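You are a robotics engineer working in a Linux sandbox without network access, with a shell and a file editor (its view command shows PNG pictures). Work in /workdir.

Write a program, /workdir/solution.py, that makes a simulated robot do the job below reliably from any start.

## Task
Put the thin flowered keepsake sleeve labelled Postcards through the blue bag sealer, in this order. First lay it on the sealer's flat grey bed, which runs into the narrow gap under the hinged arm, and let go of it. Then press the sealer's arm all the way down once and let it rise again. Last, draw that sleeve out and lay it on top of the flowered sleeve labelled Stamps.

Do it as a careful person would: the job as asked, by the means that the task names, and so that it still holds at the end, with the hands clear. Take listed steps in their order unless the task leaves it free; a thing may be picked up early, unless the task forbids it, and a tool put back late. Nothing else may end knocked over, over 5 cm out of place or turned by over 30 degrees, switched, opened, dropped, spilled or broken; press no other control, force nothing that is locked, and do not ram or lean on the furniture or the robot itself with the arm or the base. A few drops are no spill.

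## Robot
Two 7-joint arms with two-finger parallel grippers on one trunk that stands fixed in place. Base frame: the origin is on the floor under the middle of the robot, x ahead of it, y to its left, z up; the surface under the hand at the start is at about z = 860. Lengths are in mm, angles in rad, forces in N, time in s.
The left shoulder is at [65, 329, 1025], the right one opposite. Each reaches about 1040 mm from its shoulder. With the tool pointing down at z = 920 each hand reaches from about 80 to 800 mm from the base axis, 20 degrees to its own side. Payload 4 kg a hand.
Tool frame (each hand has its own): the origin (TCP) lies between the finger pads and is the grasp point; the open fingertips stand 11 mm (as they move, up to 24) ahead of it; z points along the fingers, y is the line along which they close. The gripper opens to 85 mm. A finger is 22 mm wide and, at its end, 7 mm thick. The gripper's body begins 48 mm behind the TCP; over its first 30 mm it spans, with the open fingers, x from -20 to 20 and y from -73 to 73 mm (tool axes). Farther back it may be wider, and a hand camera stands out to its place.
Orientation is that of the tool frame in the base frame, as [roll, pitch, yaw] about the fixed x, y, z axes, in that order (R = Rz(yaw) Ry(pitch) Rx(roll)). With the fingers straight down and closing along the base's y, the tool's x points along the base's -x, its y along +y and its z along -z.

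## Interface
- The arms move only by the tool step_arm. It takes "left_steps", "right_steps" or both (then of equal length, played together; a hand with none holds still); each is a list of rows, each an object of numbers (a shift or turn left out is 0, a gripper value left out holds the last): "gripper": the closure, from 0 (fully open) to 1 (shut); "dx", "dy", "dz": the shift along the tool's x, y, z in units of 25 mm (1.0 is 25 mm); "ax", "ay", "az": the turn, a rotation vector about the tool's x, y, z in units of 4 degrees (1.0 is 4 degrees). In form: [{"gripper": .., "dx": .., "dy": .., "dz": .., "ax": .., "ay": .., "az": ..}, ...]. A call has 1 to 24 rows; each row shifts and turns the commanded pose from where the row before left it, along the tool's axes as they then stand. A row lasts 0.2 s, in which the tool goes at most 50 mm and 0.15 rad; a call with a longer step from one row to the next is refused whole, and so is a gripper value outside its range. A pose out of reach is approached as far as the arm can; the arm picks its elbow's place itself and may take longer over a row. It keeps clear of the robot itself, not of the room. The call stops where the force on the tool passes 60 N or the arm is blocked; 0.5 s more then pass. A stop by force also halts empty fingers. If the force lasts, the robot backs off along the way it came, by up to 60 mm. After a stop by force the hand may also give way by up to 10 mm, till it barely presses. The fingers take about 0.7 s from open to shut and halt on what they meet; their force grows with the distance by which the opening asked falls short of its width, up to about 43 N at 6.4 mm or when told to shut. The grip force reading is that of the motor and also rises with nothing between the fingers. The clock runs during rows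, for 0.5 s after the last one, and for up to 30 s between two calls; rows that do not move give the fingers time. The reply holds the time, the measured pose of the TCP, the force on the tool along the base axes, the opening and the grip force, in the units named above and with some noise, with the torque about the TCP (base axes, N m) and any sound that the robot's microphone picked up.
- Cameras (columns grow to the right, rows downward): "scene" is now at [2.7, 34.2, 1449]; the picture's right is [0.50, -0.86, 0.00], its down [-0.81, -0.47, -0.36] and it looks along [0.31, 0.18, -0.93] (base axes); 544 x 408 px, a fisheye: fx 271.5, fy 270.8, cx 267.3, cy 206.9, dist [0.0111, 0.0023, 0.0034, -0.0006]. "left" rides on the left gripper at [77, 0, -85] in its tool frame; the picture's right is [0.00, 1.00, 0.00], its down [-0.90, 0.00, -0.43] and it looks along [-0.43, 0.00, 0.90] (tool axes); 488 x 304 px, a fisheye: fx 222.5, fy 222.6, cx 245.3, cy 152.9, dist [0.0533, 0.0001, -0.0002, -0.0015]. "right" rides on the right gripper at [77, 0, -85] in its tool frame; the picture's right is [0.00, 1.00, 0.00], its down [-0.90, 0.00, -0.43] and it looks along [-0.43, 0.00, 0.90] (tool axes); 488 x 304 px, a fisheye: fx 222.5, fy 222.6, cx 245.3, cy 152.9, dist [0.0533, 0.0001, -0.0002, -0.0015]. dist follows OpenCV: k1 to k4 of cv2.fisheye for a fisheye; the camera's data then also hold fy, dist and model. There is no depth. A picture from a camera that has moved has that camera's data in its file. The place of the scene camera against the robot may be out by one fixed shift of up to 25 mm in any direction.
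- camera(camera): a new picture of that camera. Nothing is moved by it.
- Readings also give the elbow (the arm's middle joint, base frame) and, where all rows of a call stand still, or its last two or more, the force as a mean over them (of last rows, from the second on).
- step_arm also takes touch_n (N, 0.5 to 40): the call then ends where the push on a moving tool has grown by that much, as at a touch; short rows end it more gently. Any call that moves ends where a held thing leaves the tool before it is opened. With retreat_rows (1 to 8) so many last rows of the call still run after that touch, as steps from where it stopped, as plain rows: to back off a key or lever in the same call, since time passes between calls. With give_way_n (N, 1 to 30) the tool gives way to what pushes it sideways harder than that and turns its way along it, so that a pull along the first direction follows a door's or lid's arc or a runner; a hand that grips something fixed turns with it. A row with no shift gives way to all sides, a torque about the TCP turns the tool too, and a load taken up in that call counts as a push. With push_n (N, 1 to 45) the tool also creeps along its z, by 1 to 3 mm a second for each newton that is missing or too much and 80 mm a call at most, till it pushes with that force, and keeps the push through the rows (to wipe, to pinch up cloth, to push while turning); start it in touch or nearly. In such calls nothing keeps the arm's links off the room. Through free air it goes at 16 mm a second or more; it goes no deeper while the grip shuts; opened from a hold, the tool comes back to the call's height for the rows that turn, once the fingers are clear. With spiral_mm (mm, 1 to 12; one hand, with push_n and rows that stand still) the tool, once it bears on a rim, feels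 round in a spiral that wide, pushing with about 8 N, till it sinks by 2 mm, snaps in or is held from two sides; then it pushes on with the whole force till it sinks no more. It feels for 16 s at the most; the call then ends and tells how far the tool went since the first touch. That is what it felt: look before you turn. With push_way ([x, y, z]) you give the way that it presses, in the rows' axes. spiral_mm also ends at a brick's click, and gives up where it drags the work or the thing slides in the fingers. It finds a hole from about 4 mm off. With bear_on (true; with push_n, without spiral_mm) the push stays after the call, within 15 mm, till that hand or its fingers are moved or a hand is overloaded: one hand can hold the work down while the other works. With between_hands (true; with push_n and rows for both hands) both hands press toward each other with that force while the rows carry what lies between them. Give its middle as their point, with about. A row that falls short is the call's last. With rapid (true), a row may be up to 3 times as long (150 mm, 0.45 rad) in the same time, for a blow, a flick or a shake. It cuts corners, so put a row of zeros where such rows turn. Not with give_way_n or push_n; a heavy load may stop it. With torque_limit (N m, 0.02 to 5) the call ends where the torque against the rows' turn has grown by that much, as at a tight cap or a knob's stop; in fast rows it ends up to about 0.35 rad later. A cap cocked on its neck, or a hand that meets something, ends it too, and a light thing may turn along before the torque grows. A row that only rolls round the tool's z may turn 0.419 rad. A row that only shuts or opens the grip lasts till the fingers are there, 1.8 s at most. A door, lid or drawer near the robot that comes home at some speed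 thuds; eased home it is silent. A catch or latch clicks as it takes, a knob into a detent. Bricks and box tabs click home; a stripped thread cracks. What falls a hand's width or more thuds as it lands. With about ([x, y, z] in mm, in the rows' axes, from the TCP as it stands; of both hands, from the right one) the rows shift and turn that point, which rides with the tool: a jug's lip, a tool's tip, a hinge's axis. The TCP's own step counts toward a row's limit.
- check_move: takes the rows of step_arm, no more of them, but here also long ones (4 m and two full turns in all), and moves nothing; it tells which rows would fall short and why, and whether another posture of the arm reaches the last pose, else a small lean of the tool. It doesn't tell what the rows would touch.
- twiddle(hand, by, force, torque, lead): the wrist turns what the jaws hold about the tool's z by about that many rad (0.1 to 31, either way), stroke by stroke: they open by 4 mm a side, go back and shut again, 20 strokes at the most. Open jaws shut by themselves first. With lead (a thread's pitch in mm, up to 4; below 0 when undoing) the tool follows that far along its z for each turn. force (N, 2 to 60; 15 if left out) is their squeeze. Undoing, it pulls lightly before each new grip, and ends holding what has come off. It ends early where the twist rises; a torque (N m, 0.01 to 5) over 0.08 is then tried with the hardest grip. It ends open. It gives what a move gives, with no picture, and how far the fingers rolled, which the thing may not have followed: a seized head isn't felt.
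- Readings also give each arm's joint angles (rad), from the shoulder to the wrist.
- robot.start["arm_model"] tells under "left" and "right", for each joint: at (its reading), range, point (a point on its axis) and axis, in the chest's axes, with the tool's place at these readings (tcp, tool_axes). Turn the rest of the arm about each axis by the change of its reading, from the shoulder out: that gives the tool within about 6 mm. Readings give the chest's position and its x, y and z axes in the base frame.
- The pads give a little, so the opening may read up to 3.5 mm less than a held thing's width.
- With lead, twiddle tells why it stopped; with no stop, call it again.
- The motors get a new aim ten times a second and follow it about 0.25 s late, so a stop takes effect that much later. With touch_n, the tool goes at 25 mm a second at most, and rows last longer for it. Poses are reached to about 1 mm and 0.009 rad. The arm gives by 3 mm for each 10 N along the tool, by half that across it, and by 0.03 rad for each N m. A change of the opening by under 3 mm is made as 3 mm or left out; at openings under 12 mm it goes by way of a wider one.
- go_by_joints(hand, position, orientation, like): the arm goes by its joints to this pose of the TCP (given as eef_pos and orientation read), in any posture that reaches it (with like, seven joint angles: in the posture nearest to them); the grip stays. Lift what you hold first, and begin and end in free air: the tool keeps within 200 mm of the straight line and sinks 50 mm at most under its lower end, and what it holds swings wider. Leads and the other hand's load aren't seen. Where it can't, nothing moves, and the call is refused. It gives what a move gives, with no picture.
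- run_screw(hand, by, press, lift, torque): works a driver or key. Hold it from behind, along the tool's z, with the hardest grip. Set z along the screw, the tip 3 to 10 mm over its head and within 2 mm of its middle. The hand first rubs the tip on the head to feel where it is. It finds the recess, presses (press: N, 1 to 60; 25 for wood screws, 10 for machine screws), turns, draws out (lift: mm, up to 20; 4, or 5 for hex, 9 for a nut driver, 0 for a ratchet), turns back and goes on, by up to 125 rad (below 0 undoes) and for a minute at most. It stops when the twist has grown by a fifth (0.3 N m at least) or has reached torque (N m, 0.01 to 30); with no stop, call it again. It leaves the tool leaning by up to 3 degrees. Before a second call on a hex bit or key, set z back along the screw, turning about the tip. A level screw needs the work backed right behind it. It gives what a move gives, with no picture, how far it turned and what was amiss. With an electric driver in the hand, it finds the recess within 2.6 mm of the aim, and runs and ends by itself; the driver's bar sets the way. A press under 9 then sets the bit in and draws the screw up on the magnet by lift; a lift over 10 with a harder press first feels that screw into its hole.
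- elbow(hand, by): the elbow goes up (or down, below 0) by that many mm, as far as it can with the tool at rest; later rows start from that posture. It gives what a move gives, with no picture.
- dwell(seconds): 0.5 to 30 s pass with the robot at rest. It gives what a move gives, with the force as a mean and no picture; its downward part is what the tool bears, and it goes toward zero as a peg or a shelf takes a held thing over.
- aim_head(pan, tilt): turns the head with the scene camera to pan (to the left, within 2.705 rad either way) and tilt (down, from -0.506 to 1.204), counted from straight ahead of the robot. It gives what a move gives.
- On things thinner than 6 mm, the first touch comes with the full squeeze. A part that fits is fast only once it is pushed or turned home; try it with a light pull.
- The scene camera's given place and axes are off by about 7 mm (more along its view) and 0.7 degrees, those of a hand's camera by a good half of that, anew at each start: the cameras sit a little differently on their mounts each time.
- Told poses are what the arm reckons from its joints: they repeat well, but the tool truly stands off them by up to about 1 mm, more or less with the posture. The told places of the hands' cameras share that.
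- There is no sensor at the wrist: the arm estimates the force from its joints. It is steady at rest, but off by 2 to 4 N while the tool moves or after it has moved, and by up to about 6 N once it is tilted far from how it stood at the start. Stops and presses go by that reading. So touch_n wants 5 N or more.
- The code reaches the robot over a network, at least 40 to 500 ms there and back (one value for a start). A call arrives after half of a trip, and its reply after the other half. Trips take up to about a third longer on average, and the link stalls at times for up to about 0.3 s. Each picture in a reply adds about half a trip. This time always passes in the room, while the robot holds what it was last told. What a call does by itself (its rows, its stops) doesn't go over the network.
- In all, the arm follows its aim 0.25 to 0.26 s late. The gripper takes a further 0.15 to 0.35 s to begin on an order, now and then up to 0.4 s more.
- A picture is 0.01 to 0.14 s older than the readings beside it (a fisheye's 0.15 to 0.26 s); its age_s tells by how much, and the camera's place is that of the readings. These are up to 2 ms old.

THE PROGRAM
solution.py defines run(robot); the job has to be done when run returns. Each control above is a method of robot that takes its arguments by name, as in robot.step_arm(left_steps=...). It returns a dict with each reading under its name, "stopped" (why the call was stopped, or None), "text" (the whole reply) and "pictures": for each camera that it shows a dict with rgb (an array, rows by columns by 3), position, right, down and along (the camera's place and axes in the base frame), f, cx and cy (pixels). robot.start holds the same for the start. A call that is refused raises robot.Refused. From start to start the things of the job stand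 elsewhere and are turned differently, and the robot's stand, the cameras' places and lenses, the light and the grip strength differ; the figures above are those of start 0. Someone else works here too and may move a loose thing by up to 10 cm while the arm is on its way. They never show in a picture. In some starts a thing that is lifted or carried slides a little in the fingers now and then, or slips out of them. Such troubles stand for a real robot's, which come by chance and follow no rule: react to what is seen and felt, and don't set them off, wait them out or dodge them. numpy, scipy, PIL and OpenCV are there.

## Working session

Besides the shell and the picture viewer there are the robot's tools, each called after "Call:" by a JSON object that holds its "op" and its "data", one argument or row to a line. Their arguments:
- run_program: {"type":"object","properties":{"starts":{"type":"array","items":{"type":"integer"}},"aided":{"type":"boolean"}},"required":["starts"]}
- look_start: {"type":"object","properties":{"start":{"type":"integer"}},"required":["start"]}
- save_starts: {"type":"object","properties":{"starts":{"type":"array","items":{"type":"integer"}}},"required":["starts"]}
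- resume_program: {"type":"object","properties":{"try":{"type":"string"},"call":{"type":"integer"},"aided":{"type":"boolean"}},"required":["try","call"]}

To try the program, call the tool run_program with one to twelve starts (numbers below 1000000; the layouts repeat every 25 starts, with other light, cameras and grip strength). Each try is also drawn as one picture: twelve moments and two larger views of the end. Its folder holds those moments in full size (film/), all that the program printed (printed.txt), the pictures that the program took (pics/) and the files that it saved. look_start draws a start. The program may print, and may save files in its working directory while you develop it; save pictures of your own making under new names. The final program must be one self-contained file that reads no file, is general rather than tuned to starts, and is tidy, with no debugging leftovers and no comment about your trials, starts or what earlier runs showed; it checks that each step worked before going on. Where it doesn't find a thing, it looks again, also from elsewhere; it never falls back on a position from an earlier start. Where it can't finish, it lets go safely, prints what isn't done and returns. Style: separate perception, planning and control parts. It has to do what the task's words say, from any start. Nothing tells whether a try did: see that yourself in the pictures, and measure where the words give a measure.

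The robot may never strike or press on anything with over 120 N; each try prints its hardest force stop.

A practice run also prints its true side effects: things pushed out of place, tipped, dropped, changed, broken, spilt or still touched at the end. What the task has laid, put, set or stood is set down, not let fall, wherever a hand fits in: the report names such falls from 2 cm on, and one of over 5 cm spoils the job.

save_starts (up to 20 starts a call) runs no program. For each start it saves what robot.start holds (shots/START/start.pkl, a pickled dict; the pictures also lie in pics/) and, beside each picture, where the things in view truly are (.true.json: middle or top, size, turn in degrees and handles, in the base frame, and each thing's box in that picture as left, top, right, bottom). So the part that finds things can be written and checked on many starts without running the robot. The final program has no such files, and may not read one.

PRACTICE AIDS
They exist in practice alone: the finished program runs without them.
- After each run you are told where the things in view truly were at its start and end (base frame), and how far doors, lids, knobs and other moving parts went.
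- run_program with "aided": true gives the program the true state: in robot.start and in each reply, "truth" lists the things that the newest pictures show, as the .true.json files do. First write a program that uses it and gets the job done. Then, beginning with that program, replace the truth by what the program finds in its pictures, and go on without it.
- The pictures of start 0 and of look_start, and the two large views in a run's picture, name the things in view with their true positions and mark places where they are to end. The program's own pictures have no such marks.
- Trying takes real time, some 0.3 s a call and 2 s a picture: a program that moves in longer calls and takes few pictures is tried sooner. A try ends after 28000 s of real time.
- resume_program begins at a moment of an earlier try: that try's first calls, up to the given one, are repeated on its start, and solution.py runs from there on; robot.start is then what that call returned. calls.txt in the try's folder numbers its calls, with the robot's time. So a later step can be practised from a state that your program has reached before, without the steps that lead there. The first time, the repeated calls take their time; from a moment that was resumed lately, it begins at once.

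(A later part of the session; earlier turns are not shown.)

Call:
{"op": "run_program", "data": {
  "starts": [31,38,46,30,35,44,32,33,36,39,42,47],
  "aided": true
}}

```text
start 31: the program ran to its end; ended at 382 s after 253 calls; force stops 0; side effects: none; picture: runs/027_start31/film.png
truly, at the start (base frame, mm): keepsake sleeve middle [240.0, 118.0, 861.0], turned -180.0 degrees; bag sealer bed top [440.0, 145.0, 910.0], turned 90.0 degrees; bag sealer arm middle [510.0, 151.0, 976.0], turned to -0.0 degrees (shut 0.0, open 16.0); keepsake sleeve middle [487.0, -171.0, 861.0], turned 11.0 degrees; bag sealer timer dial middle [456.0, -5.0, 884.0], turned to 0.0 degrees (shut 0.0, open 120.0); bag sealer middle [432.0, 130.0, 902.0], turned -90.0 degrees; slide viewer power switch middle [445.0, -380.0, 909.0], turned to -0.0 degrees (shut 0.0, open 40.0)
truly, at the end (base frame, mm): keepsake sleeve middle [496.0, -171.0, 864.0], turned 5.0 degrees; bag sealer bed top [440.0, 145.0, 910.0], turned 90.0 degrees; bag sealer arm middle [510.0, 151.0, 976.0], turned to -0.0 degrees (shut 0.0, open 16.0); keepsake sleeve middle [487.0, -171.0, 861.0], turned 11.0 degrees; slide viewer focus dial middle [442.0, -465.0, 903.0], turned to 0.0 degrees (shut 0.0, open 180.0); photo slide middle [300.0, -600.0, 865.0], turned -90.0 degrees; photo slide middle [360.0, -600.0, 865.0], turned -90.0 degrees; photo slide middle [300.0, -660.0, 865.0], turned -90.0 degrees; slide tray middle [330.0, -660.0, 866.0], turned 90.0 degrees; photo slide middle [360.0, -660.0, 865.0], turned -90.0 degrees; slide viewer power switch middle [445.0, -380.0, 909.0], turned to -0.0 degrees (shut 0.0, open 40.0); photo slide middle [300.0, -720.0, 865.0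], turned -90.0 degrees; photo slide middle [360.0, -720.0, 865.0], turned -90.0 degrees; slide viewer middle [540.0, -430.0, 945.0], turned -90.0 degrees; bag sealer middle [432.0, 130.0, 902.0], turned -90.0 degrees; brass bangle middle [290.0, -870.0, 866.0], turned 90.0 degrees
truly, parts that move: bag sealer arm turns from 0 (shut) to 16 (open) degrees: -0 at the start, -0 to 14.6 on the way, -0 at the end; bag sealer timer dial turns from 0 (shut) to 120 (open) degrees: 0 at the start, 0 to 0 on the way, 0 at the end; slide viewer power switch turns from 0 (shut) to 40 (open) degrees: -0 at the start, -0 to -0 on the way, -0 at the end; slide viewer focus dial turns from 0 (shut) to 180 (open) degrees: 0 at the start, 0 to 0 on the way, 0 at the end
Done.

start 38: the program ran to its end; ended at 405 s after 278 calls; force stops 0; side effects: none; picture: runs/027_start38/film.png
truly, at the start (base frame, mm): keepsake sleeve middle [240.0, 167.0, 861.0], turned -180.0 degrees; bag sealer bed top [440.0, 195.0, 910.0], turned 90.0 degrees; bag sealer arm middle [510.0, 201.0, 976.0], turned to -0.0 degrees (shut 0.0, open 16.0); keepsake sleeve middle [464.0, -111.0, 861.0], turned -14.0 degrees; bag sealer timer dial middle [456.0, 45.0, 884.0], turned to 0.0 degrees (shut 0.0, open 120.0); bag sealer middle [432.0, 180.0, 902.0], turned -90.0 degrees; slide viewer power switch middle [445.0, -330.0, 909.0], turned to -0.0 degrees (shut 0.0, open 40.0); slide viewer middle [540.0, -380.0, 945.0], turned -90.0 degrees; bag sealer cord middle [689.0, 186.0, 875.0]; slide viewer focus dial middle [442.0, -415.0, 903.0], turned to 0.0 degrees (shut 0.0, open 180.0); bag sealer plug middle [788.0, 180.0, 970.0], turned -90.0 degrees
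truly, at the end (base frame, mm): keepsake sleeve middle [481.0, -110.0, 864.0], turned -10.0 degrees; bag sealer bed top [440.0, 195.0, 910.0], turned 90.0 degrees; bag sealer arm middle [510.0, 201.0, 976.0], turned to -0.0 degrees (shut 0.0, open 16.0); keepsake sleeve middle [474.0, -111.0, 861.0], turned -16.0 degrees; photo slide middle [360.0, -550.0, 865.0], turned -90.0 degrees; photo slide middle [300.0, -550.0, 865.0], turned -90.0 degrees; photo slide middle [360.0, -610.0, 865.0], turned -90.0 degrees; slide tray middle [330.0, -610.0, 866.0], turned 90.0 degrees; photo slide middle [300.0, -610.0, 865.0], turned -90.0 degrees; slide viewer focus dial middle [442.0, -415.0, 903.0], turned to 0.0 degrees (shut 0.0, open 180.0); photo slide middle [360.0, -670.0, 865.0], turned -90.0 degrees; photo slide middle [300.0, -670.0, 865.0], turned -90.0 degrees; slide viewer power switch middle [445.0, -330.0, 909.0], turned to -0.0 degrees (shut 0.0, open 40.0); slide viewer middle [540.0, -380.0, 945.0], turned -90.0 degrees; brass bangle middle [290.0, -820.0, 866.0], turned 90.0 degrees; bag sealer middle [433.0, 180.0, 902.0], turned -90.0 degrees
truly, parts that move: bag sealer arm turns from 0 (shut) to 16 (open) degrees: -0 at the start, -0 to 14.7 on the way, -0 at the end; bag sealer timer dial turns from 0 (shut) to 120 (open) degrees: 0 at the start, 0 to 0 on the way, 0 at the end; slide viewer power switch turns from 0 (shut) to 40 (open) degrees: -0 at the start, -0 to -0 on the way, -0 at the end; slide viewer focus dial turns from 0 (shut) to 180 (open) degrees: 0 at the start, 0 to 0 on the way, 0 at the end
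Done.

start 46: the program ran to its end; ended at 377 s after 247 calls; force stops 0; side effects: none; picture: runs/027_start46/film.png
truly, at the start (base frame, mm): keepsake sleeve middle [190.0, 117.0, 861.0], turned -180.0 degrees; bag sealer bed top [390.0, 145.0, 910.0], turned 90.0 degrees; bag sealer arm middle [460.0, 151.0, 976.0], turned to -0.0 degrees (shut 0.0, open 16.0); keepsake sleeve middle [416.0, -195.0, 861.0], turned 174.0 degrees; bag sealer timer dial middle [406.0, -5.0, 884.0], turned to 0.0 degrees (shut 0.0, open 120.0); bag sealer middle [382.0, 130.0, 902.0], turned -90.0 degrees; slide viewer power switch middle [395.0, -380.0, 909.0], turned to -0.0 degrees (shut 0.0, open 40.0); bag sealer cord middle [639.0, 136.0, 875.0]; slide viewer middle [490.0, -430.0, 945.0], turned -90.0 degrees; bag sealer plug middle [738.0, 130.0, 970.0], turned -90.0 degrees
truly, at the end (base frame, mm): keepsake sleeve middle [408.0, -195.0, 864.0], turned -6.0 degrees; bag sealer bed top [390.0, 145.0, 910.0], turned 90.0 degrees; bag sealer arm middle [460.0, 151.0, 976.0], turned to -0.0 degrees (shut 0.0, open 16.0); keepsake sleeve middle [416.0, -195.0, 861.0], turned 174.0 degrees; slide viewer focus dial middle [392.0, -465.0, 903.0], turned to 0.0 degrees (shut 0.0, open 180.0); photo slide middle [310.0, -600.0, 865.0], turned -90.0 degrees; photo slide middle [250.0, -600.0, 865.0], turned -90.0 degrees; slide viewer power switch middle [395.0, -380.0, 909.0], turned to -0.0 degrees (shut 0.0, open 40.0); slide viewer middle [490.0, -430.0, 945.0], turned -90.0 degrees; photo slide middle [310.0, -660.0, 865.0], turned -90.0 degrees; slide tray middle [280.0, -660.0, 866.0], turned 90.0 degrees; photo slide middle [250.0,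 -660.0, 865.0], turned -90.0 degrees; photo slide middle [310.0, -720.0, 865.0], turned -90.0 degrees; photo slide middle [250.0, -720.0, 865.0], turned -90.0 degrees; bag sealer middle [383.0, 130.0, 902.0], turned -90.0 degrees; slide viewer plug middle [738.0, -550.0, 970.0], turned -90.0 degrees
truly, parts that move: bag sealer arm turns from 0 (shut) to 16 (open) degrees: -0 at the start, -0 to 14.6 on the way, -0 at the end; bag sealer timer dial turns from 0 (shut) to 120 (open) degrees: 0 at the start, 0 to 0 on the way, 0 at the end; slide viewer power switch turns from 0 (shut) to 40 (open) degrees: -0 at the start, -0 to -0 on the way, -0 at the end; slide viewer focus dial turns from 0 (shut) to 180 (open) degrees: 0 at the start, 0 to 0 on the way, 0 at the end
Done.

start 30: the program ran to its end; ended at 411 s after 265 calls; force stops 0; side effects: none; picture: runs/027_start30/film.png
truly, at the start (base frame, mm): keepsake sleeve middle [190.0, 117.0, 861.0], turned -180.0 degrees; bag sealer bed top [390.0, 145.0, 910.0], turned 90.0 degrees; bag sealer arm middle [460.0, 151.0, 976.0], turned to -0.0 degrees (shut 0.0, open 16.0); keepsake sleeve middle [488.0, -185.0, 861.0], turned 23.0 degrees; bag sealer timer dial middle [406.0, -5.0, 884.0], turned to 0.0 degrees (shut 0.0, open 120.0); bag sealer middle [382.0, 130.0, 902.0], turned -90.0 degrees; slide viewer power switch middle [395.0, -380.0, 909.0], turned to -0.0 degrees (shut 0.0, open 40.0); slide viewer middle [490.0, -430.0, 945.0], turned -90.0 degrees; bag sealer cord middle [639.0, 136.0, 875.0]; bag sealer plug middle [738.0, 130.0, 970.0], turned -90.0 degrees; slide viewer focus dial middle [392.0, -465.0, 903.0], turned to 0.0 degrees (shut 0.0, open 180.0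)
truly, at the end (base frame, mm): keepsake sleeve middle [483.0, -185.0, 864.0], turned 4.0 degrees; bag sealer bed top [390.0, 145.0, 910.0], turned 90.0 degrees; bag sealer arm middle [460.0, 151.0, 976.0], turned to -0.0 degrees (shut 0.0, open 16.0); keepsake sleeve middle [488.0, -185.0, 861.0], turned 23.0 degrees; slide viewer focus dial middle [392.0, -465.0, 903.0], turned to 0.0 degrees (shut 0.0, open 180.0); photo slide middle [310.0, -600.0, 865.0], turned -90.0 degrees; slide viewer power switch middle [395.0, -380.0, 909.0], turned to -0.0 degrees (shut 0.0, open 40.0); photo slide middle [250.0, -600.0, 865.0], turned -90.0 degrees; slide viewer middle [490.0, -430.0, 945.0], turned -90.0 degrees; photo slide middle [310.0, -660.0, 865.0], turned -90.0 degrees; slide tray middle [280.0, -660.0, 866.0], turned 90.0 degrees; photo slide middle [250.0, -660.0, 865.0], turned -90.0 degrees; photo slide middle [310.0, -720.0, 865.0], turned -90.0 degrees; photo slide middle [250.0, -720.0, 865.0], turned -90.0 degrees; bag sealer middle [383.0, 130.0, 902.0], turned -90.0 degrees; brass bangle middle [240.0, -870.0, 866.0], turned 90.0 degrees
truly, parts that move: bag sealer arm turns from 0 (shut) to 16 (open) degrees: -0 at the start, -0 to 14.6 on the way, -0 at the end; bag sealer timer dial turns from 0 (shut) to 120 (open) degrees: 0 at the start, 0 to 0 on the way, 0 at the end; slide viewer power switch turns from 0 (shut) to 40 (open) degrees: -0 at the start, -0 to -0 on the way, -0 at the end; slide viewer focus dial turns from 0 (shut) to 180 (open) degrees: 0 at the start, 0 to 0 on the way, 0 at the end
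Done.

start 35: the program ran to its end; ended at 358 s after 249 calls; force stops 0; side effects: none; picture: runs/027_start35/film.png
truly, at the start (base frame, mm): keepsake sleeve middle [240.0, 118.0, 861.0], turned -180.0 degrees; bag sealer bed top [440.0, 145.0, 910.0], turned 90.0 degrees; bag sealer arm middle [510.0, 151.0, 976.0], turned to -0.0 degrees (shut 0.0, open 16.0); keepsake sleeve middle [287.0, -372.0, 861.0], turned -18.0 degrees; bag sealer timer dial middle [456.0, -5.0, 884.0], turned to 0.0 degrees (shut 0.0, open 120.0); bag sealer middle [432.0, 130.0, 902.0], turned -90.0 degrees; slide viewer power switch middle [445.0, -380.0, 909.0], turned to -0.0 degrees (shut 0.0, open 40.0); bag sealer cord middle [689.0, 137.0, 875.0]; bag sealer plug middle [788.0, 130.0, 970.0], turned -90.0 degrees; slide viewer middle [540.0, -430.0, 945.0], turned -90.0 degrees; slide viewer focus dial middle [442.0, -465.0, 903.0], turned to 0.0 degrees (shut 0.0, open 180.0)
truly, at the end (base frame, mm): keepsake sleeve middle [290.0, -367.0, 864.0], turned -45.0 degrees; bag sealer bed top [440.0, 145.0, 910.0], turned 90.0 degrees; bag sealer arm middle [510.0, 151.0, 976.0], turned to -0.0 degrees (shut 0.0, open 16.0); keepsake sleeve middle [287.0, -372.0, 861.0], turned -18.0 degrees; slide viewer focus dial middle [442.0, -465.0, 903.0], turned to 0.0 degrees (shut 0.0, open 180.0); photo slide middle [360.0, -600.0, 865.0], turned -90.0 degrees; photo slide middle [300.0, -600.0, 865.0], turned -90.0 degrees; slide tray middle [330.0, -660.0, 866.0], turned 90.0 degrees; photo slide middle [360.0, -660.0, 865.0], turned -90.0 degrees; photo slide middle [300.0, -660.0, 865.0], turned -90.0 degrees; slide viewer power switch middle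 [445.0, -380.0, 909.0], turned to -0.0 degrees (shut 0.0, open 40.0); photo slide middle [360.0, -720.0, 865.0], turned -90.0 degrees; photo slide middle [300.0, -720.0, 865.0], turned -90.0 degrees; slide viewer middle [540.0, -430.0, 945.0], turned -90.0 degrees; bag sealer middle [432.0, 130.0, 902.0], turned -90.0 degrees; brass bangle middle [290.0, -870.0, 866.0], turned 90.0 degrees
truly, parts that move: bag sealer arm turns from 0 (shut) to 16 (open) degrees: -0 at the start, -0 to 14.6 on the way, -0 at the end; bag sealer timer dial turns from 0 (shut) to 120 (open) degrees: 0 at the start, 0 to 0 on the way, 0 at the end; slide viewer power switch turns from 0 (shut) to 40 (open) degrees: -0 at the start, -0 to -0 on the way, -0 at the end; slide viewer focus dial turns from 0 (shut) to 180 (open) degrees: 0 at the start, 0 to 0 on the way, 0 at the end
Done.

start 44: the program ran to its end; ended at 328 s after 235 calls; force stops 0; side effects: none; picture: runs/027_start44/film.png
truly, at the start (base frame, mm): keepsake sleeve middle [244.0, 224.0, 861.0], turned 5.0 degrees; bag sealer bed top [440.0, 145.0, 910.0], turned 90.0 degrees; bag sealer arm middle [510.0, 151.0, 976.0], turned to -0.0 degrees (shut 0.0, open 16.0); keepsake sleeve middle [430.0, -195.0, 861.0], turned 137.0 degrees; bag sealer timer dial middle [456.0, -5.0, 884.0], turned to 0.0 degrees (shut 0.0, open 120.0); bag sealer middle [432.0, 130.0, 902.0], turned -90.0 degrees; slide viewer power switch middle [445.0, -380.0, 909.0], turned to -0.0 degrees (shut 0.0, open 40.0); slide viewer middle [540.0, -430.0, 945.0], turned -90.0 degrees
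truly, at the end (base frame, mm): keepsake sleeve middle [426.0, -193.0, 864.0], turned -24.0 degrees; bag sealer bed top [440.0, 145.0, 910.0], turned 90.0 degrees; bag sealer arm middle [510.0, 151.0, 976.0], turned to -0.0 degrees (shut 0.0, open 16.0); keepsake sleeve middle [430.0, -195.0, 861.0], turned 137.0 degrees; slide viewer focus dial middle [442.0, -465.0, 903.0], turned to 0.0 degrees (shut 0.0, open 180.0); photo slide middle [300.0, -600.0, 865.0], turned -90.0 degrees; photo slide middle [360.0, -600.0, 865.0], turned -90.0 degrees; photo slide middle [300.0, -660.0, 865.0], turned -90.0 degrees; slide tray middle [330.0, -660.0, 866.0], turned 90.0 degrees; photo slide middle [360.0, -660.0, 865.0], turned -90.0 degrees; slide viewer power switch middle [445.0, -380.0, 909.0], turned to -0.0 degrees (shut 0.0, open 40.0); photo slide middle [300.0, -720.0, 865.0], turned -90.0 degrees; photo slide middle [360.0, -720.0, 865.0], turned -90.0 degrees; slide viewer middle [540.0, -430.0, 945.0], turned -90.0 degrees; bag sealer middle [433.0, 130.0, 902.0], turned -90.0 degrees; brass bangle middle [290.0, -870.0, 866.0], turned 90.0 degrees
truly, parts that move: bag sealer arm turns from 0 (shut) to 16 (open) degrees: -0 at the start, -0 to 14.7 on the way, -0 at the end; bag sealer timer dial turns from 0 (shut) to 120 (open) degrees: 0 at the start, 0 to 0 on the way, 0 at the end; slide viewer power switch turns from 0 (shut) to 40 (open) degrees: -0 at the start, -0 to -0 on the way, -0 at the end; slide viewer focus dial turns from 0 (shut) to 180 (open) degrees: 0 at the start, 0 to 0 on the way, 0 at the end
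Done.

start 32: the program ran to its end; ended at 518 s after 327 calls; force stops 0; side effects: none; picture: runs/027_start32/film.png
truly, at the start (base frame, mm): keepsake sleeve middle [240.0, 117.0, 861.0], turned -180.0 degrees; bag sealer bed top [440.0, 145.0, 910.0], turned 90.0 degrees; bag sealer arm middle [510.0, 151.0, 976.0], turned to -0.0 degrees (shut 0.0, open 16.0); keepsake sleeve middle [284.0, -244.0, 861.0], turned 115.0 degrees; bag sealer middle [432.0, 130.0, 902.0], turned -90.0 degrees; bag sealer timer dial middle [456.0, -5.0, 884.0], turned to 0.0 degrees (shut 0.0, open 120.0); slide viewer power switch middle [445.0, -380.0, 909.0], turned to -0.0 degrees (shut 0.0, open 40.0); bag sealer cord middle [689.0, 136.0, 875.0]; slide viewer middle [540.0, -430.0, 945.0], turned -90.0 degrees; bag sealer plug middle [788.0, 130.0, 970.0], turned -90.0 degrees; slide viewer focus dial middle [442.0, -465.0, 903.0], turned to 0.0 degrees (shut 0.0, open 180.0)
truly, at the end (base frame, mm): keepsake sleeve middle [283.0, -241.0, 864.0], turned -95.0 degrees; bag sealer bed top [440.0, 145.0, 910.0], turned 90.0 degrees; bag sealer arm middle [510.0, 151.0, 976.0], turned to -0.0 degrees (shut 0.0, open 16.0); keepsake sleeve middle [284.0, -244.0, 861.0], turned 115.0 degrees; slide viewer focus dial middle [442.0, -465.0, 903.0], turned to 0.0 degrees (shut 0.0, open 180.0); photo slide middle [360.0, -600.0, 865.0], turned -90.0 degrees; photo slide middle [300.0, -600.0, 865.0], turned -90.0 degrees; photo slide middle [360.0, -660.0, 865.0], turned -90.0 degrees; slide tray middle [330.0, -660.0, 866.0], turned 90.0 degrees; photo slide middle [300.0, -660.0, 865.0], turned -90.0 degrees; slide viewer power switch middle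 [445.0, -380.0, 909.0], turned to -0.0 degrees (shut 0.0, open 40.0); photo slide middle [360.0, -720.0, 865.0], turned -90.0 degrees; photo slide middle [300.0, -720.0, 865.0], turned -90.0 degrees; slide viewer middle [540.0, -430.0, 945.0], turned -90.0 degrees; bag sealer middle [433.0, 130.0, 902.0], turned -90.0 degrees; brass bangle middle [290.0, -870.0, 866.0], turned 90.0 degrees
truly, parts that move: bag sealer arm turns from 0 (shut) to 16 (open) degrees: -0 at the start, -0 to 14.6 on the way, -0 at the end; bag sealer timer dial turns from 0 (shut) to 120 (open) degrees: 0 at the start, 0 to 0 on the way, 0 at the end; slide viewer power switch turns from 0 (shut) to 40 (open) degrees: -0 at the start, -0 to -0 on the way, -0 at the end; slide viewer focus dial turns from 0 (shut) to 180 (open) degrees: 0 at the start, 0 to 0 on the way, 0 at the end
Done.

start 33: the program ran to its end; ended at 468 s after 325 calls; force stops 0; side effects: none; picture: runs/027_start33/film.png
truly, at the start (base frame, mm): keepsake sleeve middle [190.0, 117.0, 861.0], turned -180.0 degrees; bag sealer bed top [390.0, 145.0, 910.0], turned 90.0 degrees; bag sealer arm middle [460.0, 151.0, 976.0], turned to -0.0 degrees (shut 0.0, open 16.0); keepsake sleeve middle [374.0, -200.0, 861.0], turned 95.0 degrees; bag sealer timer dial middle [406.0, -5.0, 884.0], turned to 0.0 degrees (shut 0.0, open 120.0); slide viewer power switch middle [395.0, -380.0, 909.0], turned to -0.0 degrees (shut 0.0, open 40.0); bag sealer middle [382.0, 130.0, 902.0], turned -90.0 degrees; slide viewer middle [490.0, -430.0, 945.0], turned -90.0 degrees; slide viewer focus dial middle [392.0, -465.0, 903.0], turned to 0.0 degrees (shut 0.0, open 180.0)
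truly, at the end (base frame, mm): keepsake sleeve middle [371.0, -196.0, 864.0], turned -88.0 degrees; bag sealer bed top [390.0, 145.0, 910.0], turned 90.0 degrees; bag sealer arm middle [460.0, 151.0, 976.0], turned to -0.0 degrees (shut 0.0, open 16.0); keepsake sleeve middle [374.0, -200.0, 861.0], turned 95.0 degrees; slide viewer focus dial middle [392.0, -465.0, 903.0], turned to 0.0 degrees (shut 0.0, open 180.0); photo slide middle [310.0, -600.0, 865.0], turned -90.0 degrees; photo slide middle [250.0, -600.0, 865.0], turned -90.0 degrees; slide viewer power switch middle [395.0, -380.0, 909.0], turned to -0.0 degrees (shut 0.0, open 40.0); photo slide middle [310.0, -660.0, 865.0], turned -90.0 degrees; slide viewer middle [490.0, -430.0, 945.0], turned -90.0 degrees; slide tray middle [280.0, -660.0, 866.0], turned 90.0 degrees; photo slide middle [250.0, -660.0, 865.0], turned -90.0 degrees; photo slide middle [310.0, -720.0, 865.0], turned -90.0 degrees; photo slide middle [250.0, -720.0, 865.0], turned -90.0 degrees; bag sealer middle [383.0, 130.0, 902.0], turned -90.0 degrees; brass bangle middle [240.0, -870.0, 866.0], turned 90.0 degrees
truly, parts that move: bag sealer arm turns from 0 (shut) to 16 (open) degrees: -0 at the start, -0 to 14.6 on the way, -0 at the end; bag sealer timer dial turns from 0 (shut) to 120 (open) degrees: 0 at the start, 0 to 0 on the way, 0 at the end; slide viewer power switch turns from 0 (shut) to 40 (open) degrees: -0 at the start, -0 to -0 on the way, -0 at the end; slide viewer focus dial turns from 0 (shut) to 180 (open) degrees: 0 at the start, 0 to 0 on the way, 0 at the end
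Done.

start 36: the program ran to its end; ended at 360 s after 265 calls; force stops 0; side effects: none; picture: runs/027_start36/film.png
truly, at the start (base frame, mm): keepsake sleeve middle [240.0, 117.0, 861.0], turned -180.0 degrees; bag sealer bed top [440.0, 145.0, 910.0], turned 90.0 degrees; bag sealer arm middle [510.0, 151.0, 976.0], turned to -0.0 degrees (shut 0.0, open 16.0); keepsake sleeve middle [292.0, -258.0, 861.0], turned -36.0 degrees; bag sealer timer dial middle [456.0, -5.0, 884.0], turned to 0.0 degrees (shut 0.0, open 120.0); bag sealer middle [432.0, 130.0, 902.0], turned -90.0 degrees; slide viewer power switch middle [445.0, -380.0, 909.0], turned to -0.0 degrees (shut 0.0, open 40.0); slide viewer middle [540.0, -430.0, 945.0], turned -90.0 degrees; slide viewer focus dial middle [442.0, -465.0, 903.0], turned to 0.0 degrees (shut 0.0, open 180.0)
truly, at the end (base frame, mm): keepsake sleeve middle [295.0, -242.0, 864.0], turned -95.0 degrees; bag sealer bed top [440.0, 145.0, 910.0], turned 90.0 degrees; bag sealer arm middle [510.0, 151.0, 976.0], turned to -0.0 degrees (shut 0.0, open 16.0); keepsake sleeve middle [292.0, -258.0, 861.0], turned -36.0 degrees; slide viewer focus dial middle [442.0, -465.0, 903.0], turned to 0.0 degrees (shut 0.0, open 180.0); photo slide middle [360.0, -600.0, 865.0], turned -90.0 degrees; photo slide middle [300.0, -600.0, 865.0], turned -90.0 degrees; slide tray middle [330.0, -660.0, 866.0], turned 90.0 degrees; photo slide middle [360.0, -660.0, 865.0], turned -90.0 degrees; photo slide middle [300.0, -660.0, 865.0], turned -90.0 degrees; slide viewer power switch middle [445.0, -380.0, 909.0], turned to -0.0 degrees (shut 0.0, open 40.0); photo slide middle [360.0, -720.0, 865.0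], turned -90.0 degrees; photo slide middle [300.0, -720.0, 865.0], turned -90.0 degrees; slide viewer middle [540.0, -430.0, 945.0], turned -90.0 degrees; bag sealer middle [433.0, 130.0, 902.0], turned -90.0 degrees; brass bangle middle [290.0, -870.0, 866.0], turned 90.0 degrees
truly, parts that move: bag sealer arm turns from 0 (shut) to 16 (open) degrees: -0 at the start, -0 to 14.7 on the way, -0 at the end; bag sealer timer dial turns from 0 (shut) to 120 (open) degrees: 0 at the start, 0 to 0 on the way, 0 at the end; slide viewer power switch turns from 0 (shut) to 40 (open) degrees: -0 at the start, -0 to -0 on the way, -0 at the end; slide viewer focus dial turns from 0 (shut) to 180 (open) degrees: 0 at the start, 0 to 0 on the way, 0 at the end
Done.

start 39: the program ran to its end; ended at 347 s after 251 calls; force stops 0; side effects: none; picture: runs/027_start39/film.png
truly, at the start (base frame, mm): keepsake sleeve middle [190.0, 168.0, 861.0], turned -180.0 degrees; bag sealer bed top [390.0, 195.0, 910.0], turned 90.0 degrees; bag sealer arm middle [460.0, 201.0, 976.0], turned to -0.0 degrees (shut 0.0, open 16.0); keepsake sleeve middle [399.0, -153.0, 861.0], turned 69.0 degrees; bag sealer middle [382.0, 180.0, 902.0], turned -90.0 degrees; bag sealer timer dial middle [406.0, 45.0, 884.0], turned to 0.0 degrees (shut 0.0, open 120.0); slide viewer power switch middle [395.0, -330.0, 909.0], turned to -0.0 degrees (shut 0.0, open 40.0); bag sealer cord middle [639.0, 187.0, 875.0]; bag sealer plug middle [738.0, 180.0, 970.0], turned -90.0 degrees; slide viewer middle [490.0, -380.0, 945.0], turned -90.0 degrees
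truly, at the end (base frame, mm): keepsake sleeve middle [402.0, -160.0, 864.0], turned -85.0 degrees; bag sealer bed top [390.0, 195.0, 910.0], turned 90.0 degrees; bag sealer arm middle [460.0, 201.0, 976.0], turned to -0.0 degrees (shut 0.0, open 16.0); keepsake sleeve middle [399.0, -153.0, 861.0], turned 69.0 degrees; photo slide middle [310.0, -550.0, 865.0], turned -90.0 degrees; slide viewer focus dial middle [392.0, -415.0, 903.0], turned to 0.0 degrees (shut 0.0, open 180.0); photo slide middle [310.0, -610.0, 865.0], turned -90.0 degrees; photo slide middle [250.0, -550.0, 865.0], turned -90.0 degrees; slide tray middle [280.0, -610.0, 866.0], turned 90.0 degrees; photo slide middle [250.0, -610.0, 865.0], turned -90.0 degrees; photo slide middle [310.0, -670.0, 865.0], turned -90.0 degrees; photo slide middle [250.0, -670.0, 865.0], turned -90.0 degrees; slide viewer middle [490.0, -380.0, 945.0], turned -90.0 degrees; slide viewer power switch middle [395.0, -330.0, 909.0], turned to -0.0 degrees (shut 0.0, open 40.0); bag sealer middle [382.0, 180.0, 902.0], turned -90.0 degrees; brass bangle middle [240.0, -820.0, 866.0], turned 90.0 degrees
truly, parts that move: bag sealer arm turns from 0 (shut) to 16 (open) degrees: -0 at the start, -0 to 14.7 on the way, -0 at the end; bag sealer timer dial turns from 0 (shut) to 120 (open) degrees: 0 at the start, 0 to 0 on the way, 0 at the end; slide viewer power switch turns from 0 (shut) to 40 (open) degrees: -0 at the start, -0 to -0 on the way, -0 at the end; slide viewer focus dial turns from 0 (shut) to 180 (open) degrees: 0 at the start, 0 to 0 on the way, 0 at the end
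Done.

start 42: the program ran to its end; ended at 472 s after 296 calls; force stops 0; side effects: none; picture: runs/027_start42/film.png
truly, at the start (base frame, mm): keepsake sleeve middle [190.0, 117.0, 861.0], turned -180.0 degrees; bag sealer bed top [390.0, 145.0, 910.0], turned 90.0 degrees; bag sealer arm middle [460.0, 151.0, 976.0], turned to -0.0 degrees (shut 0.0, open 16.0); keepsake sleeve middle [280.0, -270.0, 861.0], turned 175.0 degrees; bag sealer timer dial middle [406.0, -5.0, 884.0], turned to 0.0 degrees (shut 0.0, open 120.0); bag sealer middle [382.0, 130.0, 902.0], turned -90.0 degrees; slide viewer power switch middle [395.0, -380.0, 909.0], turned to -0.0 degrees (shut 0.0, open 40.0); bag sealer cord middle [639.0, 136.0, 875.0]; bag sealer plug middle [738.0, 130.0, 970.0], turned -90.0 degrees; slide viewer middle [490.0, -430.0, 945.0], turned -90.0 degrees; slide viewer focus dial middle [392.0, -465.0, 903.0], turned to 0.0 degrees (shut 0.0, open 180.0)
truly, at the end (base frame, mm): keepsake sleeve middle [295.0, -272.0, 864.0], turned -25.0 degrees; bag sealer bed top [390.0, 145.0, 910.0], turned 90.0 degrees; bag sealer arm middle [460.0, 151.0, 976.0], turned to -0.0 degrees (shut 0.0, open 16.0); keepsake sleeve middle [280.0, -270.0, 861.0], turned 175.0 degrees; slide viewer focus dial middle [392.0, -465.0, 903.0], turned to 0.0 degrees (shut 0.0, open 180.0); photo slide middle [310.0, -600.0, 865.0], turned -90.0 degrees; slide viewer power switch middle [395.0, -380.0, 909.0], turned to -0.0 degrees (shut 0.0, open 40.0); photo slide middle [250.0, -600.0, 865.0], turned -90.0 degrees; slide viewer middle [490.0, -430.0, 945.0], turned -90.0 degrees; photo slide middle [310.0, -660.0, 865.0], turned -90.0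 degrees; slide tray middle [280.0, -660.0, 866.0], turned 90.0 degrees; photo slide middle [250.0, -660.0, 865.0], turned -90.0 degrees; photo slide middle [310.0, -720.0, 865.0], turned -90.0 degrees; photo slide middle [250.0, -720.0, 865.0], turned -90.0 degrees; bag sealer middle [383.0, 130.0, 902.0], turned -90.0 degrees; brass bangle middle [240.0, -870.0, 866.0], turned 90.0 degrees
truly, parts that move: bag sealer arm turns from 0 (shut) to 16 (open) degrees: -0 at the start, -0 to 14.6 on the way, -0 at the end; bag sealer timer dial turns from 0 (shut) to 120 (open) degrees: 0 at the start, 0 to 0 on the way, 0 at the end; slide viewer power switch turns from 0 (shut) to 40 (open) degrees: -0 at the start, -0 to -0 on the way, -0 at the end; slide viewer focus dial turns from 0 (shut) to 180 (open) degrees: 0 at the start, 0 to 0 on the way, 0 at the end
Done.

start 47: the program ran to its end; ended at 418 s after 253 calls; force stops 0; side effects: none; picture: runs/027_start47/film.png
truly, at the start (base frame, mm): keepsake sleeve middle [207.0, 144.0, 861.0], turned -173.0 degrees; bag sealer bed top [390.0, 145.0, 910.0], turned 90.0 degrees; bag sealer arm middle [460.0, 151.0, 976.0], turned to -0.0 degrees (shut 0.0, open 16.0); keepsake sleeve middle [264.0, -251.0, 861.0], turned 11.0 degrees; bag sealer middle [382.0, 130.0, 902.0], turned -90.0 degrees; bag sealer timer dial middle [406.0, -5.0, 884.0], turned to 0.0 degrees (shut 0.0, open 120.0); slide viewer power switch middle [395.0, -380.0, 909.0], turned to -0.0 degrees (shut 0.0, open 40.0); small carton middle [620.0, -70.0, 1560.0], turned -89.0 degrees; small carton middle [620.0, 200.0, 1560.0], turned -91.0 degrees; slide viewer middle [490.0, -430.0, 945.0], turned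 -90.0 degrees
truly, at the end (base frame, mm): keepsake sleeve middle [273.0, -245.0, 864.0], turned -120.0 degrees; bag sealer bed top [390.0, 145.0, 910.0], turned 90.0 degrees; bag sealer arm middle [460.0, 151.0, 976.0], turned to -0.0 degrees (shut 0.0, open 16.0); keepsake sleeve middle [264.0, -251.0, 861.0], turned 11.0 degrees; slide viewer focus dial middle [392.0, -465.0, 903.0], turned to 0.0 degrees (shut 0.0, open 180.0); photo slide middle [310.0, -600.0, 865.0], turned -90.0 degrees; slide viewer power switch middle [395.0, -380.0, 909.0], turned to -0.0 degrees (shut 0.0, open 40.0); photo slide middle [250.0, -600.0, 865.0], turned -90.0 degrees; slide viewer middle [490.0, -430.0, 945.0], turned -90.0 degrees; photo slide middle [310.0, -660.0, 865.0], turned -90.0 degrees; slide tray middle [280.0, -660.0, 866.0], turned 90.0 degrees; photo slide middle [250.0, -660.0, 865.0], turned -90.0 degrees; photo slide middle [310.0, -720.0, 865.0], turned -90.0 degrees; photo slide middle [250.0, -720.0, 865.0], turned -90.0 degrees; bag sealer middle [383.0, 130.0, 902.0], turned -90.0 degrees; brass bangle middle [240.0, -870.0, 866.0], turned 90.0 degrees
truly, parts that move: bag sealer arm turns from 0 (shut) to 16 (open) degrees: -0 at the start, -0 to 14.6 on the way, -0 at the end; bag sealer timer dial turns from 0 (shut) to 120 (open) degrees: 0 at the start, 0 to 0 on the way, 0 at the end; slide viewer power switch turns from 0 (shut) to 40 (open) degrees: -0 at the start, -0 to -0 on the way, -0 at the end; slide viewer focus dial turns from 0 (shut) to 180 (open) degrees: 0 at the start, 0 to 0 on the way, 0 at the end
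Done.
```

```bash
cd /workdir && ls && wc -l src/*.py sol.py && cat lg.sh build.sh dev.sh && sh lg.sh 027 'Trouble|SHORT|REFUSED|LOW|in_hand|stamps' 200 120
```

```text
base.py
build.sh
dbg.py
dev.sh
e1.py
ed.py
keep
kin.py
last.sh
lg.sh
lib.py
log.txt
mk.py
mk2.py
mont.py
pics
reach.py
runs
shots
sol.py
solution.py
src
start0
summ.py
t_c.py
t_fit.py
t_lay.py
t_mask.py
t_plan.py
t_post.py
t_tab.py
t_win.py
t_wr.py
tp.py
v
x1.py
x2.py
x3.py
x4.py
x5.py
x6.py
x_lay.py
x_map.py
xb.sh
    54 src/a_head.py
   110 src/c_geometry.py
   256 src/d_perception.py
    94 src/e1_arm.py
   386 src/e2_plan.py
   187 src/f_control.py
   359 src/g_job.py
    70 src/prints.py
  1516 sol.py
  3032 total
# usage: lg.sh RUNPREFIX [grep pattern] [width] [max lines]
for d in runs/$1*; do echo "== $d"; cat $d/log.txt | grep -E "${2:-.}" | awk '{k=$2 $3 $4; if(k==p){n++} else {if(n)print "   (x" n " more)"; n=0; print; p=k}} END{if(n)print "   (x" n " more)"}' | cut -c1-${3:-130} | head -${4:-14}; done
cat src/a_head.py src/prints.py src/c_geometry.py src/d_perception.py src/e1_arm.py src/e2_plan.py src/f_control.py src/g_job.py > sol.py 2>/dev/null
true
sh build.sh; cat sol.py dbg.py > solution.py; python -c "import solution"
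== runs/027_start30
44#35 find stamps (487,-184,863 y112)
91#65 in_hand None expected (182,219,940 y-90 t6)
298#207 Trouble: the sleeve isn't where it was.
329#232 find stamps (487,-184,863 y112)
329#232 stamps_moved False (487,-184,863 y112)
329#232 >> carry_to_stamps 
378#250 in_hand None expected (470,-186,1035 y95 t24)
380#252 find stamps (488,-183,863 y113)
380#252 stamps_moved False (487,-184,863 y112)
411#265 find stamps None
411#265 stamps_moved False (487,-184,863 y112)
== runs/027_start31
52#40 find stamps (487,-171,863 y101)
95#70 in_hand None expected (225,209,941 y-90 t6)
301#220 find stamps (487,-171,863 y101)
301#220 stamps_moved False (487,-171,863 y101)
301#220 >> carry_to_stamps 
351#238 in_hand None expected (470,-173,1036 y95 t24)
352#240 find stamps (487,-170,863 y100)
352#240 stamps_moved False (487,-171,863 y101)
382#253 find stamps None
382#253 stamps_moved False (487,-171,863 y101)
== runs/027_start32
54#37 find stamps (284,-243,863 y-155)
101#67 in_hand None expected (226,210,941 y-90 t6)
161#103 Trouble: the sleeve isn't where it was.
456#297 find stamps (284,-243,863 y-155)
456#297 stamps_moved False (284,-243,863 y-155)
456#297 >> carry_to_stamps 
492#314 in_hand (283,-227,959 y-6 t24) expected (286,-226,960 y-6 t24)
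494#316 find stamps None
494#316 find stamps (284,-244,863 y-155)
494#316 stamps_moved False (284,-243,863 y-155)
518#327 find stamps None
518#327 stamps_moved False (284,-243,863 y-155)
== runs/027_start33
49#38 find stamps (371,-197,863 y-176)
95#68 in_hand None expected (181,218,941 y-90 t6)
122#85 Trouble: the sleeve isn't where it was.
407#295 find stamps (371,-197,863 y-176)
407#295 stamps_moved False (371,-197,863 y-176)
407#295 >> carry_to_stamps 
443#312 in_hand None expected (370,-192,1020 y-0 t42)
444#314 find stamps (371,-197,863 y-176)
444#314 stamps_moved False (371,-197,863 y-176)
467#325 find stamps None
467#325 stamps_moved False (371,-197,863 y-176)
== runs/027_start35
47#37 find stamps (290,-367,863 y72)
88#67 in_hand None expected (224,209,941 y-90 t6)
280#216 find stamps (290,-367,863 y72)
280#216 stamps_moved False (290,-367,863 y72)
280#216 >> carry_to_stamps 
330#234 in_hand None expected (282,-358,952 y45 t33)
331#236 find stamps None
331#236 find stamps (289,-373,863 y72)
331#236 stamps_moved False (290,-367,863 y72)
358#249 find stamps None
358#249 stamps_moved False (290,-367,863 y72)
== runs/027_start36
40#35 find stamps (287,-253,863 y53)
82#65 in_hand None expected (225,208,941 y-90 t6)
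297#229 find stamps (287,-253,863 y53)
297#229 stamps_moved False (287,-253,863 y53)
297#229 >> carry_to_stamps 
331#246 in_hand (281,-240,959 y-5 t24) expected (288,-237,961 y-5 t24)
332#248 find stamps (286,-253,863 y53)
332#248 stamps_moved False (287,-253,863 y53)
336#252 in_hand (288,-237,960 y-6 t24) expected (288,-237,960 y-5 t24)
338#254 find stamps (286,-253,863 y52)
338#254 stamps_moved False (287,-253,863 y53)
360#265 find stamps None
360#265 stamps_moved False (287,-253,863 y53)
== runs/027_start38
47#38 find stamps (468,-107,863 y76)
85#65 Trouble: the fingers closed on nothing.
126#96 in_hand None expected (227,211,941 y-90 t6)
326#245 find stamps (468,-107,863 y76)
326#245 stamps_moved False (468,-107,863 y76)
326#245 >> carry_to_stamps 
374#263 in_hand None expected (451,-105,981 y80 t24)
375#265 find stamps None
375#265 find stamps (460,-110,863 y76)
375#265 stamps_moved False (468,-107,863 y76)
405#278 find stamps None
405#278 stamps_moved False (468,-107,863 y76)
== runs/027_start39
43#35 find stamps (390,-150,863 y158)
85#65 in_hand None expected (179,219,940 y-91 t6)
285#215 find stamps (390,-150,863 y157)
285#215 stamps_moved False (390,-150,863 y158)
285#215 >> carry_to_stamps 
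318#232 in_hand (378,-147,947 y4 t42) expected (390,-146,947 y5 t42)
320#234 find stamps None
320#234 find stamps (398,-153,863 y158)
320#234 stamps_moved False (390,-150,863 y158)
325#238 in_hand (389,-146,946 y4 t42) expected (389,-145,946 y4 t42)
327#240 find stamps (390,-150,863 y157)
327#240 stamps_moved False (390,-150,863 y158)
347#251 find stamps None
347#251 stamps_moved False (390,-150,863 y158)
== runs/027_start42
48#35 find stamps (282,-268,863 y-94)
97#65 in_hand None expected (181,220,941 y-90 t6)
390#263 find stamps (282,-268,863 y-94)
390#263 stamps_moved False (282,-268,863 y-94)
390#263 >> carry_to_stamps 
441#281 in_hand None expected (279,-266,946 y65 t42)
443#283 find stamps None
443#283 find stamps (280,-270,863 y-95)
443#283 stamps_moved False (282,-268,863 y-94)
472#296 find stamps None
472#296 stamps_moved False (282,-268,863 y-94)
== runs/027_start44
38#31 find stamps (430,-195,863 y-133)
78#61 in_hand None expected (225,221,941 y95 t6)
254#202 find stamps (430,-195,863 y-133)
254#202 stamps_moved False (430,-195,863 y-133)
254#202 >> carry_to_stamps 
300#220 in_hand (418,-188,957 y65 t24) expected (415,-188,958 y66 t24)
302#222 find stamps None
302#222 find stamps (432,-198,863 y-133)
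302#222 stamps_moved False (430,-195,863 y-133)
328#235 find stamps None
328#235 stamps_moved False (430,-195,863 y-133)
== runs/027_start46
43#35 find stamps (414,-194,863 y-96)
87#65 in_hand None expected (179,218,941 y-90 t6)
293#214 find stamps (414,-194,863 y-96)
293#214 stamps_moved False (414,-194,863 y-96)
293#214 >> carry_to_stamps 
345#232 in_hand None expected (397,-194,1034 y84 t24)
346#234 find stamps None
346#234 find stamps (416,-194,863 y-96)
346#234 stamps_moved False (414,-194,863 y-96)
377#247 find stamps None
377#247 stamps_moved False (414,-194,863 y-96)
== runs/027_start47
45#31 find stamps (269,-250,863 y102)
94#61 in_hand None expected (172,181,941 y-84 t6)
352#223 find stamps (269,-250,863 y102)
352#223 stamps_moved False (269,-250,863 y102)
352#223 >> carry_to_stamps 
391#240 in_hand (277,-242,951 y-29 t33) expected (276,-242,951 y-30 t33)
393#242 find stamps (268,-249,863 y102)
393#242 stamps_moved False (269,-250,863 y102)
417#253 find stamps None
417#253 stamps_moved False (269,-250,863 y102)
```

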